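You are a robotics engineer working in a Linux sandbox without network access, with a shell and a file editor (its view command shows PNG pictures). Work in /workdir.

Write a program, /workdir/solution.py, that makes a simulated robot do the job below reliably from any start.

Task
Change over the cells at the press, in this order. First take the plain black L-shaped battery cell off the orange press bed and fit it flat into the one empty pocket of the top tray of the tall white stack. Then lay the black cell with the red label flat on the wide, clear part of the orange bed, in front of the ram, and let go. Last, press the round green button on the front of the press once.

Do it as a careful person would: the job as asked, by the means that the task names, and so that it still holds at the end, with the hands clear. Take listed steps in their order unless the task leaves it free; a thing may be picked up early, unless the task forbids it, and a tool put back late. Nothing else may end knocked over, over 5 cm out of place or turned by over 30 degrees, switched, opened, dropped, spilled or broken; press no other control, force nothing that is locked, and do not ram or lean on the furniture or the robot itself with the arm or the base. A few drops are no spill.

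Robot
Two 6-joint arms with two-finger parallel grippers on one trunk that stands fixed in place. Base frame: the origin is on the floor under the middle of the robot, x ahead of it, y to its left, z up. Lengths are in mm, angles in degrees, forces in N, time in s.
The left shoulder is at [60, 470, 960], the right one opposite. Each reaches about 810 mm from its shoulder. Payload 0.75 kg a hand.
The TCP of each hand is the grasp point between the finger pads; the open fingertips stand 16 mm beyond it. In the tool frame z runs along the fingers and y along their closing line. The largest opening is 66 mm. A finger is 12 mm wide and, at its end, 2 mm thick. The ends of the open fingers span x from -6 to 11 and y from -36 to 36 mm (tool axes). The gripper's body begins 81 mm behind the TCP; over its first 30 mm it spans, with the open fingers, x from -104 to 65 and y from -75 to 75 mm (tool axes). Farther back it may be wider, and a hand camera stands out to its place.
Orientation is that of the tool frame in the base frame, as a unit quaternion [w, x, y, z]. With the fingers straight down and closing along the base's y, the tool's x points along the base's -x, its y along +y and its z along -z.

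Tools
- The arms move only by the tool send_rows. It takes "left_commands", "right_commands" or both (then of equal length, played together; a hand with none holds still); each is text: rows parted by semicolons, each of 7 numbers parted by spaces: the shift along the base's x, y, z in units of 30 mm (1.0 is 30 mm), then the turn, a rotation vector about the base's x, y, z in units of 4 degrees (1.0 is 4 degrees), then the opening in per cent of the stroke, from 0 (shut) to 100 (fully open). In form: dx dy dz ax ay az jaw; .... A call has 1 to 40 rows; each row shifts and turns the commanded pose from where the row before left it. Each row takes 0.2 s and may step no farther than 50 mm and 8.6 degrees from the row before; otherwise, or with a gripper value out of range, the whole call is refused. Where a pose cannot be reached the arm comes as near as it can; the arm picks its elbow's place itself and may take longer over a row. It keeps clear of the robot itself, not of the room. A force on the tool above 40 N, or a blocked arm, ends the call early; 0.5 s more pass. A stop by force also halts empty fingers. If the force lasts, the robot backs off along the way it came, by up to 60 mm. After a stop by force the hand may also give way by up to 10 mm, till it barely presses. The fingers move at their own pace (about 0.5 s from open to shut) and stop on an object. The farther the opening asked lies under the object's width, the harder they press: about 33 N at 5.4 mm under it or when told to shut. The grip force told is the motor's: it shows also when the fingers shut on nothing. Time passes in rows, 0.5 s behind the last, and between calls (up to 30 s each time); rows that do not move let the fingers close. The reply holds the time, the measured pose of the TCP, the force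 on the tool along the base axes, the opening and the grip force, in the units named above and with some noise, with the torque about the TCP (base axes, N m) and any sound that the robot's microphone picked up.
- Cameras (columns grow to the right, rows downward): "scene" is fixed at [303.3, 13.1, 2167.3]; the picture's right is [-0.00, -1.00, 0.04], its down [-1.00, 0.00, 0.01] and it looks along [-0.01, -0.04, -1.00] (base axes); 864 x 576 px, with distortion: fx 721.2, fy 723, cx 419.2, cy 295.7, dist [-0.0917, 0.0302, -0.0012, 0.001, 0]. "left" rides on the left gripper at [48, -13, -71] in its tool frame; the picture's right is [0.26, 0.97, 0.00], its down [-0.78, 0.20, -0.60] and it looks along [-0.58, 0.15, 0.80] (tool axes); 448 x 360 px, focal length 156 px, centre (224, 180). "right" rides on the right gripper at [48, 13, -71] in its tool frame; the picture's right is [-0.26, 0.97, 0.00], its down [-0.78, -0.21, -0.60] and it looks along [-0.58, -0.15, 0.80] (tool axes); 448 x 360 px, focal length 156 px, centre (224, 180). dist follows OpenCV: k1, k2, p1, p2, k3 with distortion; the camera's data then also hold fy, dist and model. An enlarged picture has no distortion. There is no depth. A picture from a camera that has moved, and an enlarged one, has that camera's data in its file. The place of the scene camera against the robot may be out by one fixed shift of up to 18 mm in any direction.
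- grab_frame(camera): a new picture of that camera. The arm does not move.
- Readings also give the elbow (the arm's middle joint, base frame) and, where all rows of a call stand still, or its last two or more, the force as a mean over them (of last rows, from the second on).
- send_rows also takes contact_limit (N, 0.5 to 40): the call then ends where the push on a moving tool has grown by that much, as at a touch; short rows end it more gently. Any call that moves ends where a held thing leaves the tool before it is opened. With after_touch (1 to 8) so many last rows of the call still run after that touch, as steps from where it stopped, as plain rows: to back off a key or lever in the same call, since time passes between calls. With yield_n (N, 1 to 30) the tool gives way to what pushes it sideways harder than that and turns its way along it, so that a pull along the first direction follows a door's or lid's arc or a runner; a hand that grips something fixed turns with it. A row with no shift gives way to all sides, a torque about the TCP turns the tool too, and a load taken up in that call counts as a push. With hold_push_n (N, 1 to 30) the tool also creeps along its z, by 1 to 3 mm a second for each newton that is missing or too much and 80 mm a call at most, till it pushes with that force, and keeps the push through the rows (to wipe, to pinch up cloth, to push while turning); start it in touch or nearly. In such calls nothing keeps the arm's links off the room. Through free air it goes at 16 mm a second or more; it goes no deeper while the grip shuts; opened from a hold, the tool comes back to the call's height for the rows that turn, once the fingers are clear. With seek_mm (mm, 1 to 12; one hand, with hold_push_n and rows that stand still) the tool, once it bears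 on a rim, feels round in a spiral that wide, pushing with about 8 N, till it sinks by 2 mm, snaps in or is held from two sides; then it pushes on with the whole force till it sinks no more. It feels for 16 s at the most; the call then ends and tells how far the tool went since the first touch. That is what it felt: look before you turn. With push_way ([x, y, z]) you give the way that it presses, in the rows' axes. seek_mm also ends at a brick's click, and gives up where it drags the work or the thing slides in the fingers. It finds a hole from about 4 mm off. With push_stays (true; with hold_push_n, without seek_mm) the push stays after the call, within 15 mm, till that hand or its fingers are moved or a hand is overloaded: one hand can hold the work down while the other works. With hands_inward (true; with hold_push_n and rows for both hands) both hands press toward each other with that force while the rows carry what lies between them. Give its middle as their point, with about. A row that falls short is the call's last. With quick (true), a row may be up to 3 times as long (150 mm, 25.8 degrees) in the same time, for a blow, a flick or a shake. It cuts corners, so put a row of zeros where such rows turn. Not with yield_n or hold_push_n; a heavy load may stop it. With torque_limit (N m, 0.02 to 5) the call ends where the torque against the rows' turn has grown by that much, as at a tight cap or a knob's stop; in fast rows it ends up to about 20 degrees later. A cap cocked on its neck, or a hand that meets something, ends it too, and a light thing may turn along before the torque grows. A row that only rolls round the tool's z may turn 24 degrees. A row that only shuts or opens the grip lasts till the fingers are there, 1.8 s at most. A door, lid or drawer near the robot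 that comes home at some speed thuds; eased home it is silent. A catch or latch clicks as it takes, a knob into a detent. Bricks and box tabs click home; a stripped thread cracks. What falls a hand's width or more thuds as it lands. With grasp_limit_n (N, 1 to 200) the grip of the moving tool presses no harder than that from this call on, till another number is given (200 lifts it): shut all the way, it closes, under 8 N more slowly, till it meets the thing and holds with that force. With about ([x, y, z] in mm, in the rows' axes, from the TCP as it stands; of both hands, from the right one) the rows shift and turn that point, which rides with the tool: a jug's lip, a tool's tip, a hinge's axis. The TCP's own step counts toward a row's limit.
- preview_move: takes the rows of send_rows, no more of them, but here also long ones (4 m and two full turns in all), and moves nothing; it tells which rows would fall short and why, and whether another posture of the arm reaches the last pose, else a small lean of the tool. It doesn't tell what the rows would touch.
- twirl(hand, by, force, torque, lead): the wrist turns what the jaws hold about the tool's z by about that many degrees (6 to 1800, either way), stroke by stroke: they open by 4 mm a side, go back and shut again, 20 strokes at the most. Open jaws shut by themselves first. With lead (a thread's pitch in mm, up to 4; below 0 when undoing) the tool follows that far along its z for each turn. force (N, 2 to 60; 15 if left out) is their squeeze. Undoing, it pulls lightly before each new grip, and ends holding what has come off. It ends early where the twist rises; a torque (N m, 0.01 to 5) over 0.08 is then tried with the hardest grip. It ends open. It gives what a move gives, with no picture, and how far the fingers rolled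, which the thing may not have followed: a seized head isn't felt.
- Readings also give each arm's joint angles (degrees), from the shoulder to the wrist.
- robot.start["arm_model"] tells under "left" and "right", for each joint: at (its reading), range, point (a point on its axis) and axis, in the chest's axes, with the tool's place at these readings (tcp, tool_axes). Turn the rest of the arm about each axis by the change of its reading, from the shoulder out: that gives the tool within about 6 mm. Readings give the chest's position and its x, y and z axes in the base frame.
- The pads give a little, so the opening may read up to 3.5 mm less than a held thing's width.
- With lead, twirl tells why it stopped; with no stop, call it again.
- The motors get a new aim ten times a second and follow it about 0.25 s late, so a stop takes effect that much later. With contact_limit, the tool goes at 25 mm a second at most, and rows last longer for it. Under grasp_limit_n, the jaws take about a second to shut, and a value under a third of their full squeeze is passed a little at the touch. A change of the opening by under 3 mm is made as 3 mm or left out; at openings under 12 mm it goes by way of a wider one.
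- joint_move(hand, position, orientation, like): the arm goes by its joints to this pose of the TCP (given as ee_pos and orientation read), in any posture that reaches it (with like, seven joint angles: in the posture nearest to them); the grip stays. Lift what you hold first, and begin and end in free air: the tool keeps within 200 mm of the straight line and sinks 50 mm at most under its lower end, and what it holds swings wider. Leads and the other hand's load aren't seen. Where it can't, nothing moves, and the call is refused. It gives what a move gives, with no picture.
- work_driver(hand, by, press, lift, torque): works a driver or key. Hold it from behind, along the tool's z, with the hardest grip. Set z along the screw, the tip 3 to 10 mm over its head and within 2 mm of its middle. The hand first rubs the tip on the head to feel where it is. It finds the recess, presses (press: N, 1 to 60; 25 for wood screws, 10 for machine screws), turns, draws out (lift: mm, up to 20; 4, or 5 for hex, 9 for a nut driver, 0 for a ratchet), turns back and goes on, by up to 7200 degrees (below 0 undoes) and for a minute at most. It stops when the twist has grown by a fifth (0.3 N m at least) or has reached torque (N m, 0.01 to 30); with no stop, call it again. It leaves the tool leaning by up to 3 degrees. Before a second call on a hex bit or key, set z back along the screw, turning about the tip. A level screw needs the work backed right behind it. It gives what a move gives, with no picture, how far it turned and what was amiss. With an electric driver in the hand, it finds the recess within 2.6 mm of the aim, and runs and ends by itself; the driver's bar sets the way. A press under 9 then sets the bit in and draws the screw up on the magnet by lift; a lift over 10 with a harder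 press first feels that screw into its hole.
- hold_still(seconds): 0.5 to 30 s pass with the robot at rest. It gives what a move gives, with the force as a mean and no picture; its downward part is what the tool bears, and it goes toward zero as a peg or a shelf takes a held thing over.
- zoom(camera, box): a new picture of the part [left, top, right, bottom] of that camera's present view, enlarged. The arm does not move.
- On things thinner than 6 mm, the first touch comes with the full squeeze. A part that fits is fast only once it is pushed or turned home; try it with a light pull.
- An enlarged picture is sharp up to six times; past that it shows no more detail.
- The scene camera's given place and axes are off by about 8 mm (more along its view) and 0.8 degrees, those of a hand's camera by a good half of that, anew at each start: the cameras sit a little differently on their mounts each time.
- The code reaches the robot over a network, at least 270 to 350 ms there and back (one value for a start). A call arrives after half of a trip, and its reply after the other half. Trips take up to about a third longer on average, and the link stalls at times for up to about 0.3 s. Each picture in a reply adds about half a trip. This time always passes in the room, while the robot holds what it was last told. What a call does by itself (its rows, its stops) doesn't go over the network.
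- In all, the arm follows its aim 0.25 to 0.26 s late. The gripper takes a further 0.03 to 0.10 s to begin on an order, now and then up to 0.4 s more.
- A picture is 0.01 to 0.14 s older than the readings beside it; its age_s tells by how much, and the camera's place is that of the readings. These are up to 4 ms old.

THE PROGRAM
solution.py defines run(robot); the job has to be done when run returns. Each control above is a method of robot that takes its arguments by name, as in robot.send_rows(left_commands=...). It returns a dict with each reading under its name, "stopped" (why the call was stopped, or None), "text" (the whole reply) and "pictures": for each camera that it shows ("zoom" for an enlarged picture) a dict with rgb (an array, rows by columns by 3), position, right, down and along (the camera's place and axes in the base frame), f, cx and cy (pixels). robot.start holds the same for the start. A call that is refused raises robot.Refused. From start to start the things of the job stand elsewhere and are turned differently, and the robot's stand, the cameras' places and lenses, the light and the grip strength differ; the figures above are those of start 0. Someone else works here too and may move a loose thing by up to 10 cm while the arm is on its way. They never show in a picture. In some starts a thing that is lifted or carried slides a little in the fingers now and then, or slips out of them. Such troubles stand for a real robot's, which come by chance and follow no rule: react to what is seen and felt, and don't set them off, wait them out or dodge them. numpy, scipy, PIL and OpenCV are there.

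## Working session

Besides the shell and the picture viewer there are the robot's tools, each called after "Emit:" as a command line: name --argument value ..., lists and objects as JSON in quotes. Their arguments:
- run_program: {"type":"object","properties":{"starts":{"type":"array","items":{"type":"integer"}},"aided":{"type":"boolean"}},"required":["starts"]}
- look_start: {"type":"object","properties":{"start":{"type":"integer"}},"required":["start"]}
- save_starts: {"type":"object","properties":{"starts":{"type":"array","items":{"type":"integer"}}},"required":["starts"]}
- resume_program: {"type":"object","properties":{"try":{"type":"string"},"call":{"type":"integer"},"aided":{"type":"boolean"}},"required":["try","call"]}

Start 0 reads:
clock: 0.0
left_ee_pos: [342.5, 91.7, 1043.9]
left_orientation: [-0.003, 0.0, 1.0, 0.005]
left_contact_force: [0.7, 0.0, 0.0]
left_moment: [0.05, 0.05, 0.02]
left_grip_width: 65.9
left_gripper_force: 0.0
left_joint angles: [53.3, 24.1, 0.0, 59.4, 0.0, 97.3, 53.2]
left_elbow: [166.0, 327.9, 1210.0]
right_ee_pos: [285.6, -209.4, 1134.5]
right_orientation: [-0.003, 0.001, 1.0, -0.003]
right_contact_force: [0.1, -0.5, -0.2]
right_moment: [-0.07, -0.02, -0.01]
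right_grip_width: 65.9
right_gripper_force: 0.1
right_joint angles: [49.0, -0.8, 0.0, 76.6, 0.1, 104.6, 49.1]
right_elbow: [95.9, -428.0, 1261.1]
chest position: [-0.0, 0.1, 960.1]
chest axes: [[1.0, -0.0002, 0.0], [0.0002, 1.0, 0.0], [0.0, 0.0, 1.0]]
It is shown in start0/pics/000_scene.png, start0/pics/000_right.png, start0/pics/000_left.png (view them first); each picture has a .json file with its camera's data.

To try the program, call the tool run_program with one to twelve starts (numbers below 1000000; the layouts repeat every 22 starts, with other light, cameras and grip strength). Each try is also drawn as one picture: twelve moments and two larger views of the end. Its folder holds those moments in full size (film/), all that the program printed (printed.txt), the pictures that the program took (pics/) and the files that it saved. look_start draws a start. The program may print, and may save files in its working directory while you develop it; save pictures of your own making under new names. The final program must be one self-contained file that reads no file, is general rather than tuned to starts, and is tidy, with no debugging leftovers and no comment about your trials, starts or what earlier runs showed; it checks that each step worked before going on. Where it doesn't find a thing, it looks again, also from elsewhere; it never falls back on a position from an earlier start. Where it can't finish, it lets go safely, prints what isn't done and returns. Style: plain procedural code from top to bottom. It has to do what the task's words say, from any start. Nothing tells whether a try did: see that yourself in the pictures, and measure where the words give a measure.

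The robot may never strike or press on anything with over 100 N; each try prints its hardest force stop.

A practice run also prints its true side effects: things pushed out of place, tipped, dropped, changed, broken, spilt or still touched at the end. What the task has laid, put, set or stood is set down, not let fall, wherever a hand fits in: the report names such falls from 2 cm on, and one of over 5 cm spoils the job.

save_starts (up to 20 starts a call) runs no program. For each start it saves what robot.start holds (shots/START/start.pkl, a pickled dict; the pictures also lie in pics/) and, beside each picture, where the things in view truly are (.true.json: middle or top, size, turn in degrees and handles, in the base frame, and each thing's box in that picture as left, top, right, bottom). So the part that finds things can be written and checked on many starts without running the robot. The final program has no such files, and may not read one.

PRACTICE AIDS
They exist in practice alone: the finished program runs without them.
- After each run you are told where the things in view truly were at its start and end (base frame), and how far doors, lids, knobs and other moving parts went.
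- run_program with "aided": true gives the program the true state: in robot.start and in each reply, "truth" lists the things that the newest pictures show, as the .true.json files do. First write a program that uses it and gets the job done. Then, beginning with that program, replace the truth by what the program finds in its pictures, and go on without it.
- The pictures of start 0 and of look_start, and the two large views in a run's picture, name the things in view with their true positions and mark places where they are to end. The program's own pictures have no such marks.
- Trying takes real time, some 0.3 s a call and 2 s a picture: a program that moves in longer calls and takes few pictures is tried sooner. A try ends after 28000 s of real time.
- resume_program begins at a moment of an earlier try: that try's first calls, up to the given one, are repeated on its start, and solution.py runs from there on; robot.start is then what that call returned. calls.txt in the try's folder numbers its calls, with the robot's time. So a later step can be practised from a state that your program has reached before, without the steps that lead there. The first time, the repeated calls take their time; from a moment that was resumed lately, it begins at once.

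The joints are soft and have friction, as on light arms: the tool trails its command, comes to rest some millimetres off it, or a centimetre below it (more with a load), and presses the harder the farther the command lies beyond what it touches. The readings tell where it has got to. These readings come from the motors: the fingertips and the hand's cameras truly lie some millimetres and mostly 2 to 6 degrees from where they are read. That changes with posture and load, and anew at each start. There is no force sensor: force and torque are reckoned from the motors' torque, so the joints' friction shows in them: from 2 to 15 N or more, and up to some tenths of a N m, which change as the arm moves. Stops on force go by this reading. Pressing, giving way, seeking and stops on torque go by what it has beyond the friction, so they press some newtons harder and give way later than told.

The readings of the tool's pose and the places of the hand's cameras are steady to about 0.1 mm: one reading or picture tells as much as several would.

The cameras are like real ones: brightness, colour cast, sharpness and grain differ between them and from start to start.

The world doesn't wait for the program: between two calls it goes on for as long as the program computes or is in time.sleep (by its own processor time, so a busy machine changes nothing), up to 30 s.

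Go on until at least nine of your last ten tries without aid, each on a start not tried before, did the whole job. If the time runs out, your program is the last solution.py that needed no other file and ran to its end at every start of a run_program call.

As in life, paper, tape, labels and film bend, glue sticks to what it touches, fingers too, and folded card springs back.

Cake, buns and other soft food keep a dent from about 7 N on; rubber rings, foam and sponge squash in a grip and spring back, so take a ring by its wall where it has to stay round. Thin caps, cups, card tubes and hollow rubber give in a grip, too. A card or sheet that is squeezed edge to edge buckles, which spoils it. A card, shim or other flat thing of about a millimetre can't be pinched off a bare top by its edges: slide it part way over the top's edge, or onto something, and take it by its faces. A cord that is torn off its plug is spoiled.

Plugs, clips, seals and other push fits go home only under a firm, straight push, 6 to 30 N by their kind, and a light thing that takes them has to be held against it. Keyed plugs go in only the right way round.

```bash
cd /workdir; ls -laR . | head -50; cat start0/pics/*.json; nproc; free -g; python3 -V
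```

```text
.:
total 16
drwxr-xr-x  4 agent agent 4096 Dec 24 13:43 .
drwxr-xr-x 22 root  root  4096 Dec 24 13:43 ..
drwxr-xr-x  2 agent agent 4096 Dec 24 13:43 pics
drwxr-xr-x  3 agent agent 4096 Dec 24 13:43 start0

./pics:
total 8
drwxr-xr-x 2 agent agent 4096 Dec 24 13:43 .
drwxr-xr-x 4 agent agent 4096 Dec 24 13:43 ..

./start0:
total 12
drwxr-xr-x 3 agent agent 4096 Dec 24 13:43 .
drwxr-xr-x 4 agent agent 4096 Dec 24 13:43 ..
drwxr-xr-x 2 agent agent 4096 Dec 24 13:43 pics

./start0/pics:
total 1224
drwxr-xr-x 2 agent agent   4096 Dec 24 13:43 .
drwxr-xr-x 3 agent agent   4096 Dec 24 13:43 ..
-rw-r--r-- 1 agent agent    195 Jan  1  1970 000_left.json
-rw-r--r-- 1 agent agent 279094 Jan  1  1970 000_left.png
-rw-r--r-- 1 agent agent    199 Jan  1  1970 000_right.json
-rw-r--r-- 1 agent agent 273564 Jan  1  1970 000_right.png
-rw-r--r-- 1 agent agent    273 Jan  1  1970 000_scene.json
-rw-r--r-- 1 agent agent 674822 Jan  1  1970 000_scene.png
{"position": [294.4, 76.8, 1114.7], "right": [-0.2559, 0.9667, 0.0112], "down": [0.7794, 0.1995, 0.5939], "along": [0.5718, 0.1608, -0.8044], "f": 156.3, "cx": 224.0, "cy": 180.0, "age_s": 0.043}{"position": [238.6, -197.3, 1205.4], "right": [0.2562, 0.9666, -0.0067], "down": [0.7787, -0.2022, 0.5939], "along": [0.5727, -0.1574, -0.8046], "f": 156.3, "cx": 224.0, "cy": 180.0, "age_s": 0.029}{"position": [303.3, 13.1, 2167.3], "right": [-0.0002, -0.9993, 0.0379], "down": [-1.0, 0.0005, 0.0073], "along": [-0.0073, -0.0379, -0.9993], "f": 721.2, "cx": 419.2, "cy": 295.7, "fy": 723.0, "dist": [-0.0917, 0.0302, -0.0012, 0.001, 0], "model": "radial", "age_s": 0.02}2
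               total        used        free      shared  buff/cache   available
Mem:               3           0           3           0           0           3
Swap:              0           0           0
Python 3.13.15
```

View /workdir/start0/pics/000_scene.png

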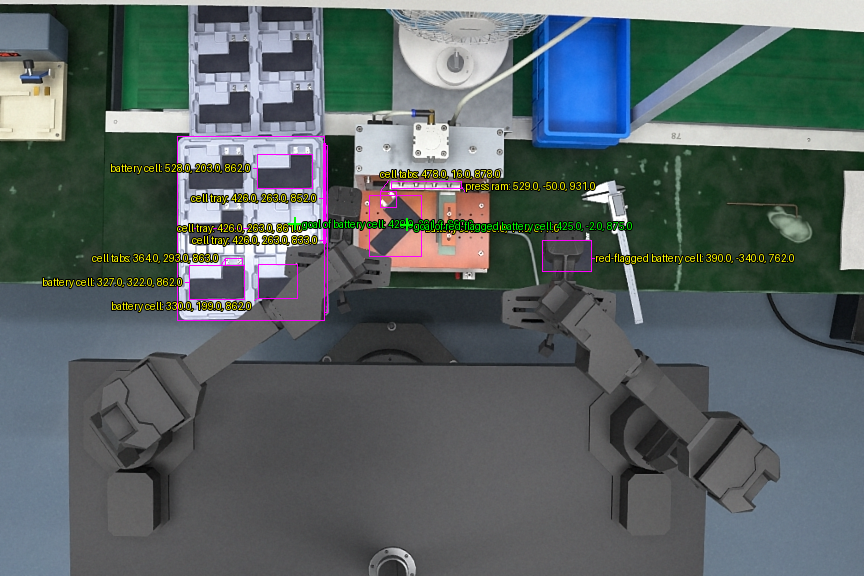

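View /workdir/start0/pics/000_right.png

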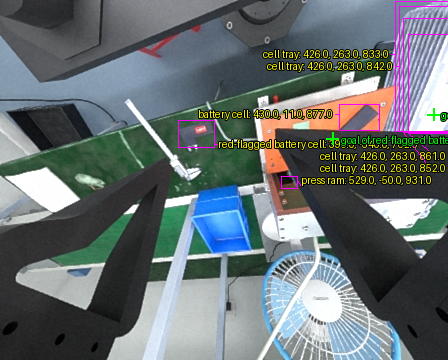

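View /workdir/start0/pics/000_left.png

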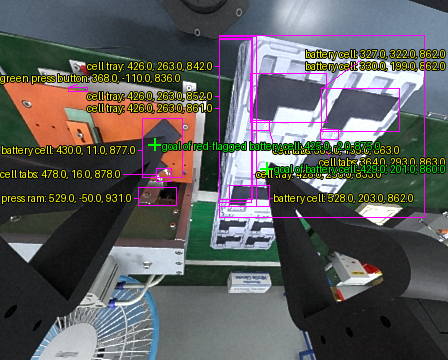

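Emit:
save_starts --starts '[0,1,2,3,4,5,6,7,8,9,10,11,12,13,14,15,16,17,18,19]'

```text
shots/0: start.pkl, pics/000_scene.true.json, pics/000_right.true.json, pics/000_left.true.json
shots/1: start.pkl, pics/000_scene.true.json, pics/000_right.true.json, pics/000_left.true.json
shots/2: start.pkl, pics/000_scene.true.json, pics/000_right.true.json, pics/000_left.true.json
shots/3: start.pkl, pics/000_scene.true.json, pics/000_right.true.json, pics/000_left.true.json
shots/4: start.pkl, pics/000_scene.true.json, pics/000_right.true.json, pics/000_left.true.json
shots/5: start.pkl, pics/000_scene.true.json, pics/000_right.true.json, pics/000_left.true.json
shots/6: start.pkl, pics/000_scene.true.json, pics/000_right.true.json, pics/000_left.true.json
shots/7: start.pkl, pics/000_scene.true.json, pics/000_right.true.json, pics/000_left.true.json
shots/8: start.pkl, pics/000_scene.true.json, pics/000_right.true.json, pics/000_left.true.json
shots/9: start.pkl, pics/000_scene.true.json, pics/000_right.true.json, pics/000_left.true.json
shots/10: start.pkl, pics/000_scene.true.json, pics/000_right.true.json, pics/000_left.true.json
shots/11: start.pkl, pics/000_scene.true.json, pics/000_right.true.json, pics/000_left.true.json
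shots/12: start.pkl, pics/000_scene.true.json, pics/000_right.true.json, pics/000_left.true.json
shots/13: start.pkl, pics/000_scene.true.json, pics/000_right.true.json, pics/000_left.true.json
shots/14: start.pkl, pics/000_scene.true.json, pics/000_right.true.json, pics/000_left.true.json
shots/15: start.pkl, pics/000_scene.true.json, pics/000_right.true.json, pics/000_left.true.json
shots/16: start.pkl, pics/000_scene.true.json, pics/000_right.true.json, pics/000_left.true.json
shots/17: start.pkl, pics/000_scene.true.json, pics/000_right.true.json, pics/000_left.true.json
shots/18: start.pkl, pics/000_scene.true.json, pics/000_right.true.json, pics/000_left.true.json
shots/19: start.pkl, pics/000_scene.true.json, pics/000_right.true.json, pics/000_left.true.json
```

```bash
cd /workdir; ls shots/0 shots/0/pics; cat shots/0/pics/*.true.json; python3 -c "
import pickle
s=pickle.load(open('shots/0/start.pkl','rb'))
for k,v in s.items():
    if k=='pictures':
        for c,p in v.items(): print(c,{a:(b if a!='rgb' else b.shape) for a,b in p.items()})
    else: print(k,':',v)
"
```

```text
shots/0:
pics
start.pkl

shots/0/pics:
000_left.json
000_left.png
000_left.true.json
000_right.json
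000_right.png
000_right.true.json
000_scene.json
000_scene.png
000_scene.true.json
{"time_s": 0.0, "things": [{"name": "battery cell", "centre": [430.0, 11.0, 877.0], "size": [98.0, 61.0, 4.0], "yaw": -44.0, "tilt": 0, "foot_top_z": [875.0, 879.0], "box": [142, 118, 182, 177]}, {"name": "top tray middle right pocket", "top": [429.0, 201.0, 860.0], "size": [104.0, 68.0], "yaw": -89.0}, {"name": "red-flagged battery cell", "centre": [390.0, -340.0, 762.0], "size": [98.0, 61.0, 4.0], "yaw": -90.0, "tilt": 0, "foot_top_z": [760.0, 764.0]}, {"name": "orange press bed", "top": [425.0, -2.0, 875.0], "size": [132.0, 128.0], "yaw": -90.0}, {"name": "green press button", "centre": [368.0, -110.0, 836.0], "handles": [[364.0, -110.0, 836.0]], "moves": "slides", "axis": [1.0, 0.0, 0.0], "now": -0.0, "shut_open": [0.0, 3.0], "box": [68, 87, 87, 91]}, {"name": "cell tabs", "centre": [368.0, 169.0, 863.0], "moves": "turns", "axis": [0.03, -1.0, 0.0], "pivot": [360.0, 200.0, 861.0], "now": 12.7, "shut_open": [0.0, 20.0], "box": [251, 120, 269, 130]}, {"name": "battery cell", "centre": [330.0, 199.0, 862.0], "size": [98.0, 61.0, 4.0], "yaw": -89.0, "tilt": 0, "foot_top_z": [860.0, 864.0], "box": [250, 73, 326, 122]}, {"name": "cell tabs", "centre": [478.0, 16.0, 878.0], "moves": "turns", "axis": [0.72, -0.7, 0.0], "pivot": [451.0, 33.0, 876.0], "now": 18.0, "shut_open": [0.0, 20.0], "box": [156, 168, 171, 181]}, {"name": "press ram", "centre": [529.0, -50.0, 931.0], "moves": "slides", "axis": [0.0, 0.0, -1.0], "now": 0.0, "shut_open": [0.0, 10.0], "box": [138, 187, 176, 205]}, {"name": "cell tray", "centre": [426.0, 263.0, 861.0], "size": [264.0, 330.0, 12.0], "yaw": -89.0, "tilt": 0, "foot_top_z": [855.0, 867.0], "box": [219, 35, 424, 217]}, {"name": "cell tabs", "centre": [364.0, 293.0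, 863.0], "moves": "turns", "axis": [0.03, -1.0, 0.0], "pivot": [357.0, 323.0, 861.0], "now": 17.4, "shut_open": [0.0, 20.0], "box": [320, 129, 338, 139]}, {"name": "cell tray", "centre": [426.0, 263.0, 852.0], "size": [264.0, 330.0, 12.0], "yaw": -89.0, "tilt": 0, "foot_top_z": [845.0, 858.0], "box": [219, 36, 256, 206]}, {"name": "battery cell", "centre": [528.0, 203.0, 862.0], "size": [98.0, 61.0, 4.0], "yaw": -89.0, "tilt": 0, "foot_top_z": [860.0, 864.0], "box": [229, 185, 269, 206]}, {"name": "cell tray", "centre": [426.0, 263.0, 842.0], "size": [264.0, 330.0, 12.0], "yaw": -89.0, "tilt": 0, "foot_top_z": [836.0, 848.0], "box": [219, 39, 251, 202]}, {"name": "cell tray", "centre": [426.0, 263.0, 833.0], "size": [264.0, 330.0, 12.0], "yaw": -89.0, "tilt": 0, "foot_top_z": [826.0, 839.0], "box": [219, 38, 252, 199]}, {"name": "battery cell", "centre": [327.0, 322.0, 862.0], "size": [98.0, 61.0, 4.0], "yaw": -89.0, "tilt": 0, "foot_top_z": [860.0, 864.0], "box": [321, 88, 399, 131]}]}{"time_s": 0.0, "things": [{"name": "battery cell", "centre": [430.0, 11.0, 877.0], "size": [98.0, 61.0, 4.0], "yaw": -44.0, "tilt": 0, "foot_top_z": [875.0, 879.0], "box": [339, 104, 379, 130]}, {"name": "top tray middle right pocket", "top": [429.0, 201.0, 860.0], "size": [104.0, 68.0], "yaw": -89.0}, {"name": "red-flagged battery cell", "centre": [390.0, -340.0, 762.0], "size": [98.0, 61.0, 4.0], "yaw": -90.0, "tilt": 0, "foot_top_z": [760.0, 764.0], "box": [178, 120, 214, 147]}, {"name": "orange press bed", "top": [425.0, -2.0, 875.0], "size": [132.0, 128.0], "yaw": -90.0}, {"name": "green press button", "centre": [368.0, -110.0, 836.0], "handles": [[364.0, -110.0, 836.0]], "moves": "slides", "axis": [1.0, 0.0, 0.0], "now": -0.0, "shut_open": [0.0, 3.0]}, {"name": "cell tabs", "centre":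 [368.0, 169.0, 863.0], "moves": "turns", "axis": [0.03, -1.0, 0.0], "pivot": [360.0, 200.0, 861.0], "now": 12.7, "shut_open": [0.0, 20.0]}, {"name": "battery cell", "centre": [330.0, 199.0, 862.0], "size": [98.0, 61.0, 4.0], "yaw": -89.0, "tilt": 0, "foot_top_z": [860.0, 864.0]}, {"name": "cell tabs", "centre": [478.0, 16.0, 878.0], "moves": "turns", "axis": [0.72, -0.7, 0.0], "pivot": [451.0, 33.0, 876.0], "now": 18.0, "shut_open": [0.0, 20.0]}, {"name": "press ram", "centre": [529.0, -50.0, 931.0], "moves": "slides", "axis": [0.0, 0.0, -1.0], "now": 0.0, "shut_open": [0.0, 10.0], "box": [281, 176, 297, 188]}, {"name": "cell tray", "centre": [426.0, 263.0, 861.0], "size": [264.0, 330.0, 12.0], "yaw": -89.0, "tilt": 0, "foot_top_z": [855.0, 867.0], "box": [408, 34, 448, 133]}, {"name": "cell tabs", "centre": [364.0, 293.0, 863.0], "moves": "turns", "axis": [0.03, -1.0, 0.0], "pivot": [357.0, 323.0, 861.0], "now": 17.4, "shut_open": [0.0, 20.0]}, {"name": "cell tray", "centre": [426.0, 263.0, 852.0], "size": [264.0, 330.0, 12.0], "yaw": -89.0, "tilt": 0, "foot_top_z": [845.0, 858.0], "box": [403, 18, 448, 132]}, {"name": "battery cell", "centre": [528.0, 203.0, 862.0], "size": [98.0, 61.0, 4.0], "yaw": -89.0, "tilt": 0, "foot_top_z": [860.0, 864.0]}, {"name": "cell tray", "centre": [426.0, 263.0, 842.0], "size": [264.0, 330.0, 12.0], "yaw": -89.0, "tilt": 0, "foot_top_z": [836.0, 848.0], "box": [399, 6, 448, 131]}, {"name": "cell tray", "centre": [426.0, 263.0, 833.0], "size": [264.0, 330.0, 12.0], "yaw": -89.0, "tilt": 0, "foot_top_z": [826.0, 839.0], "box": [395, 1, 448, 131]}, {"name": "battery cell", "centre": [327.0, 322.0, 862.0], "size": [98.0, 61.0, 4.0], "yaw": -89.0, "tilt": 0, "foot_top_z": [860.0, 864.0]}]}{"time_s": 0.0, "things": [{"name": "battery cell", "centre":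 [430.0, 11.0, 877.0], "size": [98.0, 61.0, 4.0], "yaw": -44.0, "tilt": 0, "foot_top_z": [875.0, 879.0], "box": [369, 195, 421, 256]}, {"name": "top tray middle right pocket", "top": [429.0, 201.0, 860.0], "size": [104.0, 68.0], "yaw": -89.0}, {"name": "red-flagged battery cell", "centre": [390.0, -340.0, 762.0], "size": [98.0, 61.0, 4.0], "yaw": -90.0, "tilt": 0, "foot_top_z": [760.0, 764.0], "box": [542, 240, 591, 271]}, {"name": "orange press bed", "top": [425.0, -2.0, 875.0], "size": [132.0, 128.0], "yaw": -90.0}, {"name": "green press button", "centre": [368.0, -110.0, 836.0], "handles": [[364.0, -110.0, 836.0]], "moves": "slides", "axis": [1.0, 0.0, 0.0], "now": -0.0, "shut_open": [0.0, 3.0]}, {"name": "cell tabs", "centre": [368.0, 169.0, 863.0], "moves": "turns", "axis": [0.03, -1.0, 0.0], "pivot": [360.0, 200.0, 861.0], "now": 12.7, "shut_open": [0.0, 20.0]}, {"name": "battery cell", "centre": [330.0, 199.0, 862.0], "size": [98.0, 61.0, 4.0], "yaw": -89.0, "tilt": 0, "foot_top_z": [860.0, 864.0], "box": [258, 264, 297, 298]}, {"name": "cell tabs", "centre": [478.0, 16.0, 878.0], "moves": "turns", "axis": [0.72, -0.7, 0.0], "pivot": [451.0, 33.0, 876.0], "now": 18.0, "shut_open": [0.0, 20.0], "box": [380, 191, 396, 207]}, {"name": "press ram", "centre": [529.0, -50.0, 931.0], "moves": "slides", "axis": [0.0, 0.0, -1.0], "now": 0.0, "shut_open": [0.0, 10.0], "box": [391, 181, 461, 188]}, {"name": "cell tray", "centre": [426.0, 263.0, 861.0], "size": [264.0, 330.0, 12.0], "yaw": -89.0, "tilt": 0, "foot_top_z": [855.0, 867.0], "box": [177, 136, 324, 320]}, {"name": "cell tabs", "centre": [364.0, 293.0, 863.0], "moves": "turns", "axis": [0.03, -1.0, 0.0], "pivot": [357.0, 323.0, 861.0], "now": 17.4, "shut_open": [0.0, 20.0], "box": [225, 258, 242, 265]}, {"name": "cell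 tray", "centre": [426.0, 263.0, 852.0], "size": [264.0, 330.0, 12.0], "yaw": -89.0, "tilt": 0, "foot_top_z": [845.0, 858.0], "box": [323, 143, 325, 243]}, {"name": "battery cell", "centre": [528.0, 203.0, 862.0], "size": [98.0, 61.0, 4.0], "yaw": -89.0, "tilt": 0, "foot_top_z": [860.0, 864.0], "box": [257, 154, 312, 188]}, {"name": "cell tray", "centre": [426.0, 263.0, 842.0], "size": [264.0, 330.0, 12.0], "yaw": -89.0, "tilt": 0, "foot_top_z": [836.0, 848.0]}, {"name": "cell tray", "centre": [426.0, 263.0, 833.0], "size": [264.0, 330.0, 12.0], "yaw": -89.0, "tilt": 0, "foot_top_z": [826.0, 839.0], "box": [324, 145, 327, 312]}, {"name": "battery cell", "centre": [327.0, 322.0, 862.0], "size": [98.0, 61.0, 4.0], "yaw": -89.0, "tilt": 0, "foot_top_z": [860.0, 864.0], "box": [189, 265, 244, 299]}]}stopped : None
text : clock: 0.0
left_ee_pos: [342.5, 91.7, 1043.9]
left_orientation: [-0.003, 0.0, 1.0, 0.005]
left_contact_force: [0.7, 0.0, 0.0]
left_moment: [0.05, 0.05, 0.02]
left_grip_width: 65.9
left_gripper_force: 0.0
left_joint angles: [53.3, 24.1, 0.0, 59.4, 0.0, 97.3, 53.2]
left_elbow: [166.0, 327.9, 1210.0]
right_ee_pos: [285.6, -209.4, 1134.5]
right_orientation: [-0.003, 0.001, 1.0, -0.003]
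right_contact_force: [0.1, -0.5, -0.2]
right_moment: [-0.07, -0.02, -0.01]
right_grip_width: 65.9
right_gripper_force: 0.1
right_joint angles: [49.0, -0.8, 0.0, 76.6, 0.1, 104.6, 49.1]
right_elbow: [95.9, -428.0, 1261.1]
chest position: [-0.0, 0.1, 960.1]
chest axes: [[1.0, -0.0002, 0.0], [0.0002, 1.0, 0.0], [0.0, 0.0, 1.0]]
clock : 0.0
left_ee_pos : [342.5, 91.7, 1043.9]
left_orientation : [-0.003, 0.0, 1.0, 0.005]
left_contact_force : [0.7, 0.0, 0.0]
left_moment : [0.05, 0.05, 0.02]
left_grip_width : 65.9
left_gripper_force : 0.0
left_joint angles : [53.3, 24.1, 0.0, 59.4, 0.0, 97.3, 53.2]
left_elbow : [166.0, 327.9, 1210.0]
right_ee_pos : [285.6, -209.4, 1134.5]
right_orientation : [-0.003, 0.001, 1.0, -0.003]
right_contact_force : [0.1, -0.5, -0.2]
right_moment : [-0.07, -0.02, -0.01]
right_grip_width : 65.9
right_gripper_force : 0.1
right_joint angles : [49.0, -0.8, 0.0, 76.6, 0.1, 104.6, 49.1]
right_elbow : [95.9, -428.0, 1261.1]
chest position : [-0.0, 0.1, 960.1]
chest axes : [[1.0, -0.0002, 0.0], [0.0002, 1.0, 0.0], [0.0, 0.0, 1.0]]
scene {'position': array([ 303.3,   13.1, 2167.3]), 'right': array([-2.000e-04, -9.993e-01,  3.790e-02]), 'down': array([-1.0e+00,  5.0e-04,  7.3e-03]), 'along': array([-0.0073, -0.0379, -0.9993]), 'f': 721.2, 'cx': 419.2, 'cy': 295.7, 'fy': 723.0, 'dist': array([-0.0917,  0.0302, -0.0012,  0.001 ,  0.    ]), 'model': 'radial', 'age_s': 0.02, 'rgb': (576, 864, 3)}
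right {'position': array([ 238.6, -197.3, 1205.4]), 'right': array([ 0.2562,  0.9666, -0.0067]), 'down': array([ 0.7787, -0.2022,  0.5939]), 'along': array([ 0.5727, -0.1574, -0.8046]), 'f': 156.3, 'cx': 224.0, 'cy': 180.0, 'age_s': 0.029, 'rgb': (360, 448, 3)}
left {'position': array([ 294.4,   76.8, 1114.7]), 'right': array([-0.2559,  0.9667,  0.0112]), 'down': array([0.7794, 0.1995, 0.5939]), 'along': array([ 0.5718,  0.1608, -0.8044]), 'f': 156.3, 'cx': 224.0, 'cy': 180.0, 'age_s': 0.043, 'rgb': (360, 448, 3)}
arm_model : {'left': {'at': [53.28, 24.07, 0.0, 59.41, -0.03, 97.26, 53.21], 'range': [[-175.0, 175.0], [-104.0, 70.0], [0.0, 0.0], [2.0, 178.0], [-175.0, 175.0], [-105.0, 126.0], [-175.0, 175.0]], 'point': [[60.0, 470.0, -48.0], [60.0, 470.0, 0.0], [60.0, 470.0, 0.0], [165.7, 328.4, 249.6], [284.5, 169.1, 272.4], [343.9, 89.5, 283.7], [343.1, 90.6, 179.0]], 'axis': [[0.0, 0.0, -1.0], [0.8015, 0.598, 0.0], [0.0, 0.0, 0.0], [0.8015, 0.598, 0.0], [-0.5941, 0.7963, -0.1137], [0.8015, 0.598, 0.0005], [0.0073, -0.0105, 0.9999]], 'slides': [False, False, False, False, False, False, False], 'tcp': [342.5, 91.6, 84.0], 'tool_axes': [[-1.0, 0.0003, 0.0065], [0.0004, 0.9999, 0.0105], [-0.0065, 0.0105, -0.9999]]}, 'right': {'at': [49.04, -0.78, 0.0, 76.6, 0.1, 104.64, 49.07], 'range': [[-175.0, 175.0], [-104.0, 70.0], [0.0, 0.0], [2.0, 178.0], [-175.0, 175.0], [-105.0, 126.0], [-175.0, 175.0]], 'point': [[60.0, -470.0, -48.1], [60.0, -470.0, 0.0], [60.0, -470.0, 0.0], [96.3, -428.1, 300.8], [223.5, -281.7, 349.8], [287.0, -208.5, 374.3], [286.3, -209.0, 269.6]], 'axis': [[0.0, 0.0, 1.0], [-0.7552, 0.6555, 0.0], [0.0, 0.0, 0.0], [-0.7552, 0.6555, 0.0], [0.6355, 0.7321, 0.2451], [-0.7554, 0.6552, 0.0017], [-0.0065, -0.0048, -1.0]], 'slides': [False, False, False, False, False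, False, False], 'tcp': [285.8, -209.5, 174.6], 'tool_axes': [[-1.0, 0.0008, 0.0057], [0.0008, 1.0, -0.0048], [-0.0057, -0.0048, -1.0]]}}
```

Emit:
save_starts --starts '[20,21,22,23]'

```text
shots/20: start.pkl, pics/000_scene.true.json, pics/000_right.true.json, pics/000_left.true.json
shots/21: start.pkl, pics/000_scene.true.json, pics/000_right.true.json, pics/000_left.true.json
shots/22: start.pkl, pics/000_scene.true.json, pics/000_right.true.json, pics/000_left.true.json
shots/23: start.pkl, pics/000_scene.true.json, pics/000_right.true.json, pics/000_left.true.json
```

```bash
cd /workdir; mkdir -p dev v; cat > dev/summ.py <<'E'
import pickle,json,numpy as np
for i in range(24):
    s=pickle.load(open(f'shots/{i}/start.pkl','rb'))
    T={}
    t=json.load(open(f'shots/{i}/pics/000_scene.true.json'))['things']
    print('---',i,s['left_ee_pos'],s['right_ee_pos'],s['chest position'],s['scene']['position'] if 'scene' in s else s['pictures']['scene']['position'])
    seen=set()
    for k,a in enumerate(t):
        n=a['name']
        if n in('cell tabs',):continue
        if n=='cell tray' and n in seen: continue
        seen.add(n)
        print('   ',n,a.get('centre',a.get('top')),a.get('size') if 'cell'!=n[-4:] or a['size']!=[98,61,4] else '',a.get('yaw'),a.get('axis',''))
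E
python3 dev/summ.py; python3 -c "
import pickle
s=pickle.load(open('shots/0/start.pkl','rb'));print(s.keys())"
```

```text
--- 0 [342.5, 91.7, 1043.9] [285.6, -209.4, 1134.5] [-0.0, 0.1, 960.1] [ 303.3   13.1 2167.3]
    battery cell [430.0, 11.0, 877.0]  -44.0 
    top tray middle right pocket [429.0, 201.0, 860.0] [104.0, 68.0] -89.0 
    red-flagged battery cell [390.0, -340.0, 762.0]  -90.0 
    orange press bed [425.0, -2.0, 875.0] [132.0, 128.0] -90.0 
    green press button [368.0, -110.0, 836.0] None None [1.0, 0.0, 0.0]
    battery cell [330.0, 199.0, 862.0]  -89.0 
    press ram [529.0, -50.0, 931.0] None None [0.0, 0.0, -1.0]
    cell tray [426.0, 263.0, 861.0] [264.0, 330.0, 12.0] -89.0 
    battery cell [528.0, 203.0, 862.0]  -89.0 
    battery cell [327.0, 322.0, 862.0]  -89.0 
--- 1 [362.3, 671.9, 1031.2] [429.0, -293.8, 1045.4] [0.1, 0.1, 959.9] [  64.7  252.1 1975. ]
    battery cell [433.0, 13.0, 877.0]  -1.0 
    top tray middle right pocket [429.0, 201.0, 860.0] [104.0, 68.0] -89.0 
    red-flagged battery cell [390.0, -340.0, 762.0]  -90.0 
    orange press bed [425.0, -2.0, 875.0] [132.0, 128.0] -90.0 
    press ram [529.0, -50.0, 931.0] None None [0.0, 0.0, -1.0]
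    caliper thumb wheel [439.0, -434.0, 766.0] None None [-0.02, 0.0, 1.0]
    caliper slider [483.0, -436.0, 769.0] None None [-0.97, -0.22, -0.02]
    press power switch [348.0, -120.0, 789.0] None None [0.0, 1.0, 0.0]
    digital caliper [393.0, -440.0, 763.0] [289.0, 92.0, 8.0] -167.0 
    parts bin [718.0, -344.0, 854.0] [152.0, 232.0, 64.0] -90.0 
    gauge zero key [620.0, 900.0, 921.0] None None [1.0, 0.0, 0.0]
    desk fan vanes [763.0, -105.0, 1075.0] None None [1.0, 0.0, 0.0]
    parts bin [718.0, -344.0, 792.0] [152.0, 232.0, 64.0] -90.0 
    battery cell [426.0, 325.0, 862.0]  -88.0 
--- 2 [279.8, 78.3, 1086.7] [323.6, -143.7, 1044.5] [0.1, 0.1, 960.0] [ 538.2  -26.2 1768.3]
    battery cell [411.0, 37.0, 877.0]  0.0 
    top tray middle right pocket [429.0, 251.0, 860.0] [104.0, 68.0] -89.0 
    red-flagged battery cell [390.0, -290.0, 762.0]  -90.0 
    orange press bed [425.0, 48.0, 875.0] [132.0, 128.0] -90.0 
    green press button [368.0, -60.0, 836.0] None None [1.0, 0.0, 0.0]
    press power switch [348.0, -70.0, 789.0] None None [0.0, 1.0, 0.0]
    press ram [529.0, 0.0, 931.0] None None [0.0, 0.0, -1.0]
    battery cell [330.0, 249.0, 862.0]  -89.0 
    cell tray [426.0, 313.0, 861.0] [264.0, 330.0, 12.0] -89.0 
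    battery cell [327.0, 372.0, 862.0]  -89.0 
    battery cell [528.0, 253.0, 862.0]  -89.0 
--- 3 [341.2, 94.9, 1043.9] [266.5, -114.2, 1065.4] [0.0, -0.1, 960.0] [ 268.9   47.1 1819.2]
    battery cell [422.0, 44.0, 877.0]  -15.0 
    top tray middle right pocket [429.0, 251.0, 860.0] [104.0, 68.0] -89.0 
    red-flagged battery cell [390.0, -290.0, 762.0]  -90.0 
    orange press bed [425.0, 48.0, 875.0] [132.0, 128.0] -90.0 
    green press button [368.0, -60.0, 836.0] None None [1.0, 0.0, 0.0]
    battery cell [330.0, 249.0, 862.0]  -89.0 
    press ram [529.0, 0.0, 931.0] None None [0.0, 0.0, -1.0]
    press power switch [348.0, -70.0, 789.0] None None [0.0, 1.0, 0.0]
    battery cell [527.0, 253.0, 862.0]  -89.0 
    cell tray [426.0, 313.0, 861.0] [264.0, 330.0, 12.0] -89.0 
--- 4 [318.5, 155.1, 1044.6] [319.2, -154.3, 1044.9] [-0.1, -0.1, 960.0] [ 339.2  -28.8 2168. ]
    battery cell [424.0, 65.0, 877.0]  -49.0 
    top tray middle right pocket [429.0, 251.0, 860.0] [104.0, 68.0] -89.0 
    red-flagged battery cell [390.0, -290.0, 762.0]  -90.0 
    orange press bed [425.0, 48.0, 875.0] [132.0, 128.0] -90.0 
    green press button [368.0, -60.0, 836.0] None None [1.0, 0.0, 0.0]
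    battery cell [330.0, 249.0, 862.0]  -89.0 
    cell tray [426.0, 313.0, 861.0] [264.0, 330.0, 12.0] -89.0 
    press power switch [348.0, -70.0, 789.0] None None [0.0, 1.0, 0.0]
    battery cell [327.0, 372.0, 862.0]  -89.0 
    press ram [529.0, 0.0, 931.0] None None [0.0, 0.0, -1.0]
    battery cell [528.0, 253.0, 862.0]  -89.0 
--- 5 [262.0, 124.5, 1099.8] [259.6, -129.4, 1100.8] [-0.1, 0.1, 960.0] [ 625.3 -130.2 2093. ]
    battery cell [431.0, 56.0, 877.0]  -85.0 
    top tray middle right pocket [429.0, 251.0, 860.0] [104.0, 68.0] -89.0 
    red-flagged battery cell [391.0, -263.0, 762.0]  -179.0 
    orange press bed [425.0, 48.0, 875.0] [132.0, 128.0] -90.0 
    green press button [368.0, -60.0, 836.0] None None [1.0, 0.0, 0.0]
    battery cell [330.0, 249.0, 862.0]  -89.0 
    press power switch [348.0, -70.0, 789.0] None None [0.0, 1.0, 0.0]
    press ram [529.0, 0.0, 931.0] None None [0.0, 0.0, -1.0]
    battery cell [327.0, 373.0, 862.0]  -88.0 
    cell tray [426.0, 313.0, 861.0] [264.0, 330.0, 12.0] -89.0 
--- 6 [276.6, 87.7, 1104.0] [270.1, -105.9, 1108.2] [-0.1, 0.0, 960.2] [ -81.8 -130.  1749.7]
    battery cell [413.0, 42.0, 877.0]  -116.0 
    top tray middle right pocket [429.0, 251.0, 860.0] [104.0, 68.0] -89.0 
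    red-flagged battery cell [390.0, -290.0, 762.0]  -90.0 
    orange press bed [425.0, 48.0, 875.0] [132.0, 128.0] -90.0 
    green press button [368.0, -60.0, 836.0] None None [1.0, 0.0, 0.0]
    battery cell [330.0, 249.0, 862.0]  -89.0 
    counter reset button [371.0, -8.0, 836.0] None None [1.0, 0.0, 0.0]
    press ram [529.0, 0.0, 931.0] None None [0.0, 0.0, -1.0]
    press power switch [348.0, -70.0, 789.0] None None [0.0, 1.0, 0.0]
    cell tray [426.0, 313.0, 861.0] [264.0, 330.0, 12.0] -89.0 
    battery cell [327.0, 372.0, 862.0]  -89.0 
    battery cell [528.0, 253.0, 862.0]  -89.0 
--- 7 [343.9, 85.3, 1044.1] [403.6, -287.9, 1068.0] [-0.1, -0.0, 960.0] [ -31.  -114.  1774.7]
    battery cell [418.0, 12.0, 877.0]  -95.0 
    top tray middle right pocket [429.0, 201.0, 860.0] [104.0, 68.0] -89.0 
    red-flagged battery cell [390.0, -340.0, 762.0]  -90.0 
    orange press bed [425.0, -2.0, 875.0] [132.0, 128.0] -90.0 
    green press button [368.0, -110.0, 836.0] None None [1.0, 0.0, 0.0]
    battery cell [330.0, 199.0, 862.0]  -89.0 
    counter reset button [371.0, -58.0, 836.0] None None [1.0, 0.0, 0.0]
    press ram [529.0, -50.0, 931.0] None None [0.0, 0.0, -1.0]
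    cell tray [426.0, 263.0, 861.0] [264.0, 330.0, 12.0] -89.0 
    battery cell [528.0, 203.0, 862.0]  -89.0 
--- 8 [338.8, 102.9, 1044.2] [305.9, -178.7, 1067.5] [0.0, -0.0, 960.0] [ 389.   -93.6 2160. ]
    battery cell [435.0, 43.0, 877.0]  144.0 
    top tray middle right pocket [429.0, 251.0, 860.0] [104.0, 68.0] -89.0 
    red-flagged battery cell [390.0, -290.0, 762.0]  -90.0 
    orange press bed [425.0, 48.0, 875.0] [132.0, 128.0] -90.0 
    green press button [368.0, -60.0, 836.0] None None [1.0, 0.0, 0.0]
    battery cell [330.0, 249.0, 862.0]  -89.0 
    press ram [529.0, 0.0, 931.0] None None [0.0, 0.0, -1.0]
    cell tray [426.0, 313.0, 861.0] [264.0, 330.0, 12.0] -89.0 
    battery cell [528.0, 253.0, 862.0]  -89.0 
    press power switch [348.0, -70.0, 789.0] None None [0.0, 1.0, 0.0]
--- 9 [317.7, 156.6, 1066.3] [267.7, -112.1, 1084.5] [0.1, -0.0, 960.0] [ 395.8  100.2 2154.1]
    battery cell [447.0, 58.0, 877.0]  -135.0 
    top tray middle right pocket [429.0, 251.0, 860.0] [104.0, 68.0] -89.0 
    red-flagged battery cell [390.0, -290.0, 762.0]  -90.0 
    orange press bed [425.0, 48.0, 875.0] [132.0, 128.0] -90.0 
    green press button [368.0, -60.0, 836.0] None None [1.0, 0.0, 0.0]
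    battery cell [330.0, 249.0, 862.0]  -89.0 
    cell tray [426.0, 313.0, 861.0] [264.0, 330.0, 12.0] -89.0 
    press ram [529.0, 0.0, 931.0] None None [0.0, 0.0, -1.0]
    battery cell [327.0, 373.0, 862.0]  -88.0 
    battery cell [527.0, 253.0, 862.0]  -89.0 
--- 10 [331.8, 123.5, 1044.8] [266.9, -113.7, 1071.9] [-0.1, -0.2, 960.0] [ 229.1   91.  1815. ]
    battery cell [417.0, 66.0, 877.0]  -15.0 
    top tray middle right pocket [429.0, 251.0, 860.0] [104.0, 68.0] -89.0 
    red-flagged battery cell [390.0, -290.0, 762.0]  -90.0 
    orange press bed [425.0, 48.0, 875.0] [132.0, 128.0] -90.0 
    green press button [368.0, -60.0, 836.0] None None [1.0, 0.0, 0.0]
    battery cell [330.0, 249.0, 862.0]  -89.0 
    press ram [529.0, 0.0, 931.0] None None [0.0, 0.0, -1.0]
    cell tray [426.0, 313.0, 861.0] [264.0, 330.0, 12.0] -89.0 
    battery cell [527.0, 253.0, 862.0]  -89.0 
    battery cell [327.0, 373.0, 862.0]  -88.0 
--- 11 [340.1, 99.2, 1043.5] [320.5, -150.7, 1045.3] [0.2, 0.2, 960.0] [ -16.6 -141.7 1772.2]
    battery cell [415.0, 53.0, 877.0]  -115.0 
    red-flagged battery cell [390.0, -290.0, 762.0]  -90.0 
    orange press bed [425.0, 48.0, 875.0] [132.0, 128.0] -90.0 
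    green press button [368.0, -60.0, 836.0] None None [1.0, 0.0, 0.0]
    battery cell [330.0, 249.0, 862.0]  -89.0 
    press ram [529.0, 0.0, 931.0] None None [0.0, 0.0, -1.0]
    press power switch [348.0, -70.0, 789.0] None None [0.0, 1.0, 0.0]
    battery cell [528.0, 253.0, 862.0]  -89.0 
    cell tray [426.0, 313.0, 861.0] [264.0, 330.0, 12.0] -89.0 
--- 12 [268.6, 111.1, 1100.0] [363.7, -206.8, 1045.9] [-0.0, 0.1, 960.0] [  79.6   61.8 1802.7]
    battery cell [424.0, 54.0, 877.0]  12.0 
    top tray middle right pocket [429.0, 251.0, 860.0] [104.0, 68.0] -89.0 
    red-flagged battery cell [390.0, -290.0, 762.0]  -90.0 
    orange press bed [425.0, 48.0, 875.0] [132.0, 128.0] -90.0 
    green press button [368.0, -60.0, 836.0] None None [1.0, 0.0, 0.0]
    battery cell [330.0, 249.0, 862.0]  -89.0 
    press ram [529.0, 0.0, 931.0] None None [0.0, 0.0, -1.0]
    press power switch [348.0, -70.0, 789.0] None None [0.0, 1.0, 0.0]
    caliper thumb wheel [439.0, -384.0, 766.0] None None [-0.02, 0.0, 1.0]
    cell tray [426.0, 313.0, 861.0] [264.0, 330.0, 12.0] -89.0 
    battery cell [327.0, 372.0, 862.0]  -89.0 
    digital caliper [393.0, -390.0, 763.0] [289.0, 92.0, 8.0] -167.0 
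--- 13 [273.8, 95.4, 1098.4] [367.6, -199.1, 1045.7] [0.1, -0.2, 959.8] [ -75.6  -11.7 2129.2]
    battery cell [405.0, 38.0, 877.0]  24.0 
    top tray middle right pocket [429.0, 251.0, 860.0] [104.0, 68.0] -89.0 
    red-flagged battery cell [390.0, -290.0, 762.0]  -90.0 
    orange press bed [425.0, 48.0, 875.0] [132.0, 128.0] -90.0 
    green press button [368.0, -60.0, 836.0] None None [1.0, 0.0, 0.0]
    press ram [529.0, 0.0, 931.0] None None [0.0, 0.0, -1.0]
    battery cell [330.0, 249.0, 862.0]  -89.0 
    press power switch [348.0, -70.0, 789.0] None None [0.0, 1.0, 0.0]
    caliper thumb wheel [439.0, -384.0, 766.0] None None [-0.02, 0.0, 1.0]
    digital caliper [393.0, -390.0, 763.0] [289.0, 92.0, 8.0] -167.0 
    caliper slider [483.0, -386.0, 769.0] None None [-0.97, -0.22, -0.02]
    cell tray [426.0, 313.0, 861.0] [264.0, 330.0, 12.0] -89.0 
--- 14 [320.7, 150.3, 1045.5] [366.7, -201.7, 1045.3] [-0.0, -0.0, 960.0] [  53.3   57.7 2154.7]
    battery cell [432.0, 38.0, 877.0]  -110.0 
    top tray middle right pocket [429.0, 251.0, 860.0] [104.0, 68.0] -89.0 
    red-flagged battery cell [390.0, -290.0, 762.0]  -90.0 
    orange press bed [425.0, 48.0, 875.0] [132.0, 128.0] -90.0 
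    green press button [368.0, -60.0, 836.0] None None [1.0, 0.0, 0.0]
    battery cell [330.0, 249.0, 862.0]  -89.0 
    cell tray [426.0, 313.0, 861.0] [264.0, 330.0, 12.0] -89.0 
    battery cell [327.0, 372.0, 862.0]  -89.0 
    press ram [529.0, 0.0, 931.0] None None [0.0, 0.0, -1.0]
    battery cell [528.0, 253.0, 862.0]  -89.0 
--- 15 [265.7, 117.0, 1103.7] [326.4, -136.4, 1045.0] [-0.1, -0.1, 960.0] [ 4.0000e-01 -2.0040e+02  2.1332e+03]
    battery cell [427.0, 64.0, 877.0]  -113.0 
    top tray middle right pocket [429.0, 251.0, 860.0] [104.0, 68.0] -89.0 
    red-flagged battery cell [390.0, -290.0, 762.0]  -90.0 
    orange press bed [425.0, 48.0, 875.0] [132.0, 128.0] -90.0 
    green press button [368.0, -60.0, 836.0] None None [1.0, 0.0, 0.0]
    press power switch [348.0, -70.0, 789.0] None None [0.0, 1.0, 0.0]
    press ram [529.0, 0.0, 931.0] None None [0.0, 0.0, -1.0]
    battery cell [330.0, 249.0, 862.0]  -89.0 
    battery cell [327.0, 372.0, 862.0]  -89.0 
    cell tray [426.0, 313.0, 861.0] [264.0, 330.0, 12.0] -89.0 
--- 16 [264.0, 121.2, 1106.9] [325.2, -139.7, 1044.2] [-0.0, -0.1, 959.9] [ 101.8  129.1 1797.5]
    battery cell [421.0, 62.0, 877.0]  -7.0 
    top tray middle right pocket [429.0, 251.0, 860.0] [104.0, 68.0] -89.0 
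    red-flagged battery cell [390.0, -290.0, 762.0]  -90.0 
    orange press bed [425.0, 48.0, 875.0] [132.0, 128.0] -90.0 
    green press button [368.0, -60.0, 836.0] None None [1.0, 0.0, 0.0]
    press power switch [348.0, -70.0, 789.0] None None [0.0, 1.0, 0.0]
    press ram [529.0, 0.0, 931.0] None None [0.0, 0.0, -1.0]
    battery cell [330.0, 249.0, 862.0]  -89.0 
    battery cell [327.0, 372.0, 862.0]  -89.0 
    cell tray [426.0, 313.0, 861.0] [264.0, 330.0, 12.0] -89.0 
    caliper thumb wheel [439.0, -384.0, 766.0] None None [-0.02, 0.0, 1.0]
--- 17 [316.7, 159.1, 1045.0] [312.4, -167.3, 1045.2] [-0.1, 0.0, 960.0] [ 339.4  -32.4 2166.5]
    battery cell [440.0, 56.0, 877.0]  -153.0 
    top tray middle right pocket [429.0, 251.0, 860.0] [104.0, 68.0] -89.0 
    red-flagged battery cell [390.0, -290.0, 762.0]  -90.0 
    orange press bed [425.0, 48.0, 875.0] [132.0, 128.0] -90.0 
    green press button [368.0, -60.0, 836.0] None None [1.0, 0.0, 0.0]
    battery cell [330.0, 249.0, 862.0]  -89.0 
    cell tray [426.0, 313.0, 861.0] [264.0, 330.0, 12.0] -89.0 
    press power switch [348.0, -70.0, 789.0] None None [0.0, 1.0, 0.0]
    battery cell [327.0, 372.0, 862.0]  -89.0 
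    battery cell [528.0, 253.0, 862.0]  -89.0 
--- 18 [336.3, 112.3, 1044.8] [320.3, -151.5, 1045.4] [-0.2, -0.2, 960.1] [ 518.6  -20.7 1775.4]
    battery cell [410.0, 39.0, 877.0]  -115.0 
    top tray middle right pocket [429.0, 251.0, 860.0] [104.0, 68.0] -89.0 
    red-flagged battery cell [390.0, -290.0, 762.0]  -90.0 
    orange press bed [425.0, 48.0, 875.0] [132.0, 128.0] -90.0 
    green press button [368.0, -60.0, 836.0] None None [1.0, 0.0, 0.0]
    battery cell [330.0, 249.0, 862.0]  -89.0 
    press ram [529.0, 0.0, 931.0] None None [0.0, 0.0, -1.0]
    press power switch [348.0, -70.0, 789.0] None None [0.0, 1.0, 0.0]
    cell tray [426.0, 313.0, 861.0] [264.0, 330.0, 12.0] -89.0 
    battery cell [528.0, 253.0, 862.0]  -89.0 
--- 19 [261.9, 124.4, 1071.1] [320.8, -149.8, 1045.3] [0.1, -0.1, 960.3] [   5.9 -112.6 1783.1]
    battery cell [425.0, 41.0, 877.0]  -146.0 
    top tray middle right pocket [429.0, 251.0, 860.0] [104.0, 68.0] -89.0 
    red-flagged battery cell [390.0, -290.0, 762.0]  -90.0 
    orange press bed [425.0, 48.0, 875.0] [132.0, 128.0] -90.0 
    green press button [368.0, -60.0, 836.0] None None [1.0, 0.0, 0.0]
    battery cell [330.0, 249.0, 862.0]  -89.0 
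    press power switch [348.0, -70.0, 789.0] None None [0.0, 1.0, 0.0]
    press ram [529.0, 0.0, 931.0] None None [0.0, 0.0, -1.0]
    battery cell [327.0, 372.0, 862.0]  -89.0 
    cell tray [426.0, 313.0, 861.0] [264.0, 330.0, 12.0] -89.0 
--- 20 [261.4, 125.9, 1075.6] [272.2, -99.7, 1069.7] [-0.1, -0.0, 960.1] [ 258.5  100.7 1813.6]
    battery cell [417.0, 61.0, 877.0]  35.0 
    top tray middle right pocket [429.0, 251.0, 860.0] [104.0, 68.0] -89.0 
    red-flagged battery cell [390.0, -290.0, 762.0]  -90.0 
    orange press bed [425.0, 48.0, 875.0] [132.0, 128.0] -90.0 
    green press button [368.0, -60.0, 836.0] None None [1.0, 0.0, 0.0]
    battery cell [330.0, 249.0, 862.0]  -89.0 
    press power switch [348.0, -70.0, 789.0] None None [0.0, 1.0, 0.0]
    press ram [529.0, 0.0, 931.0] None None [0.0, 0.0, -1.0]
    battery cell [327.0, 372.0, 862.0]  -89.0 
    cell tray [426.0, 313.0, 861.0] [264.0, 330.0, 12.0] -89.0 
--- 21 [262.0, 125.0, 1079.4] [272.8, -98.7, 1098.1] [-0.0, 0.0, 960.1] [ 382.7   98.  2158.1]
    battery cell [431.0, 41.0, 877.0]  -159.0 
    top tray middle right pocket [429.0, 251.0, 860.0] [104.0, 68.0] -89.0 
    red-flagged battery cell [390.0, -290.0, 762.0]  -90.0 
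    orange press bed [425.0, 48.0, 875.0] [132.0, 128.0] -90.0 
    green press button [368.0, -60.0, 836.0] None None [1.0, 0.0, 0.0]
    battery cell [330.0, 249.0, 862.0]  -89.0 
    press power switch [348.0, -70.0, 789.0] None None [0.0, 1.0, 0.0]
    press ram [529.0, 0.0, 931.0] None None [0.0, 0.0, -1.0]
    battery cell [327.0, 373.0, 862.0]  -88.0 
    cell tray [426.0, 313.0, 861.0] [264.0, 330.0, 12.0] -89.0 
--- 22 [363.5, 670.6, 1030.0] [333.3, -253.0, 1095.6] [0.0, 0.0, 959.8] [  82.3   75.5 1979.9]
    battery cell [430.0, 11.0, 877.0]  -44.0 
    top tray middle right pocket [429.0, 201.0, 860.0] [104.0, 68.0] -89.0 
    red-flagged battery cell [390.0, -340.0, 762.0]  -90.0 
    orange press bed [425.0, -2.0, 875.0] [132.0, 128.0] -90.0 
    press ram [529.0, -50.0, 931.0] None None [0.0, 0.0, -1.0]
    press power switch [348.0, -120.0, 789.0] None None [0.0, 1.0, 0.0]
    digital caliper [393.0, -439.0, 763.0] [289.0, 92.0, 8.0] -167.0 
    battery cell [425.0, 325.0, 862.0]  -88.0 
    battery cell [327.0, 323.0, 862.0]  -88.0 
    caliper slider [484.0, -436.0, 769.0] None None [-0.97, -0.22, -0.02]
    blue tester clamp [714.0, 689.0, 816.0] None None [0.0, 1.0, 0.0]
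    battery cell [524.0, 327.0, 862.0]  -89.0 
--- 23 [362.3, 671.9, 1031.2] [310.9, -169.3, 1108.6] [-0.2, 0.1, 960.1] [ 348.9  255.5 1985. ]
    battery cell [433.0, 13.0, 877.0]  -1.0 
    top tray middle right pocket [429.0, 201.0, 860.0] [104.0, 68.0] -89.0 
    red-flagged battery cell [390.0, -340.0, 762.0]  -90.0 
    orange press bed [425.0, -2.0, 875.0] [132.0, 128.0] -90.0 
    press ram [529.0, -50.0, 931.0] None None [0.0, 0.0, -1.0]
    press power switch [348.0, -120.0, 789.0] None None [0.0, 1.0, 0.0]
    battery cell [426.0, 325.0, 862.0]  -88.0 
    battery cell [327.0, 322.0, 862.0]  -89.0 
    blue tester clamp [714.0, 689.0, 816.0] None None [0.0, 1.0, 0.0]
    battery cell [524.0, 327.0, 862.0]  -89.0 
    orange gauge lifter [638.0, 925.0, 828.0] None None [0.0, 0.0, 1.0]
dict_keys(['stopped', 'text', 'clock', 'left_ee_pos', 'left_orientation', 'left_contact_force', 'left_moment', 'left_grip_width', 'left_gripper_force', 'left_joint angles', 'left_elbow', 'right_ee_pos', 'right_orientation', 'right_contact_force', 'right_moment', 'right_grip_width', 'right_gripper_force', 'right_joint angles', 'right_elbow', 'chest position', 'chest axes', 'pictures', 'arm_model'])
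```

```bash
cd /workdir; cat > dev/mont.py <<'E'
import pickle,numpy as np,cv2
for g in range(4):
    ims=[]
    for i in range(g*6,g*6+6):
        s=pickle.load(open(f'shots/{i}/start.pkl','rb'))
        im=s['pictures']['scene']['rgb'][:,:,::-1].copy()
        cv2.putText(im,str(i),(10,560),0,1.5,(0,255,255),3)
        ims.append(im)
    M=np.vstack([np.hstack(ims[k:k+2]) for k in (0,2,4)])
    cv2.imwrite(f'v/m{g}.png',M)
E
python3 dev/mont.py
```

```text
(no output)
```

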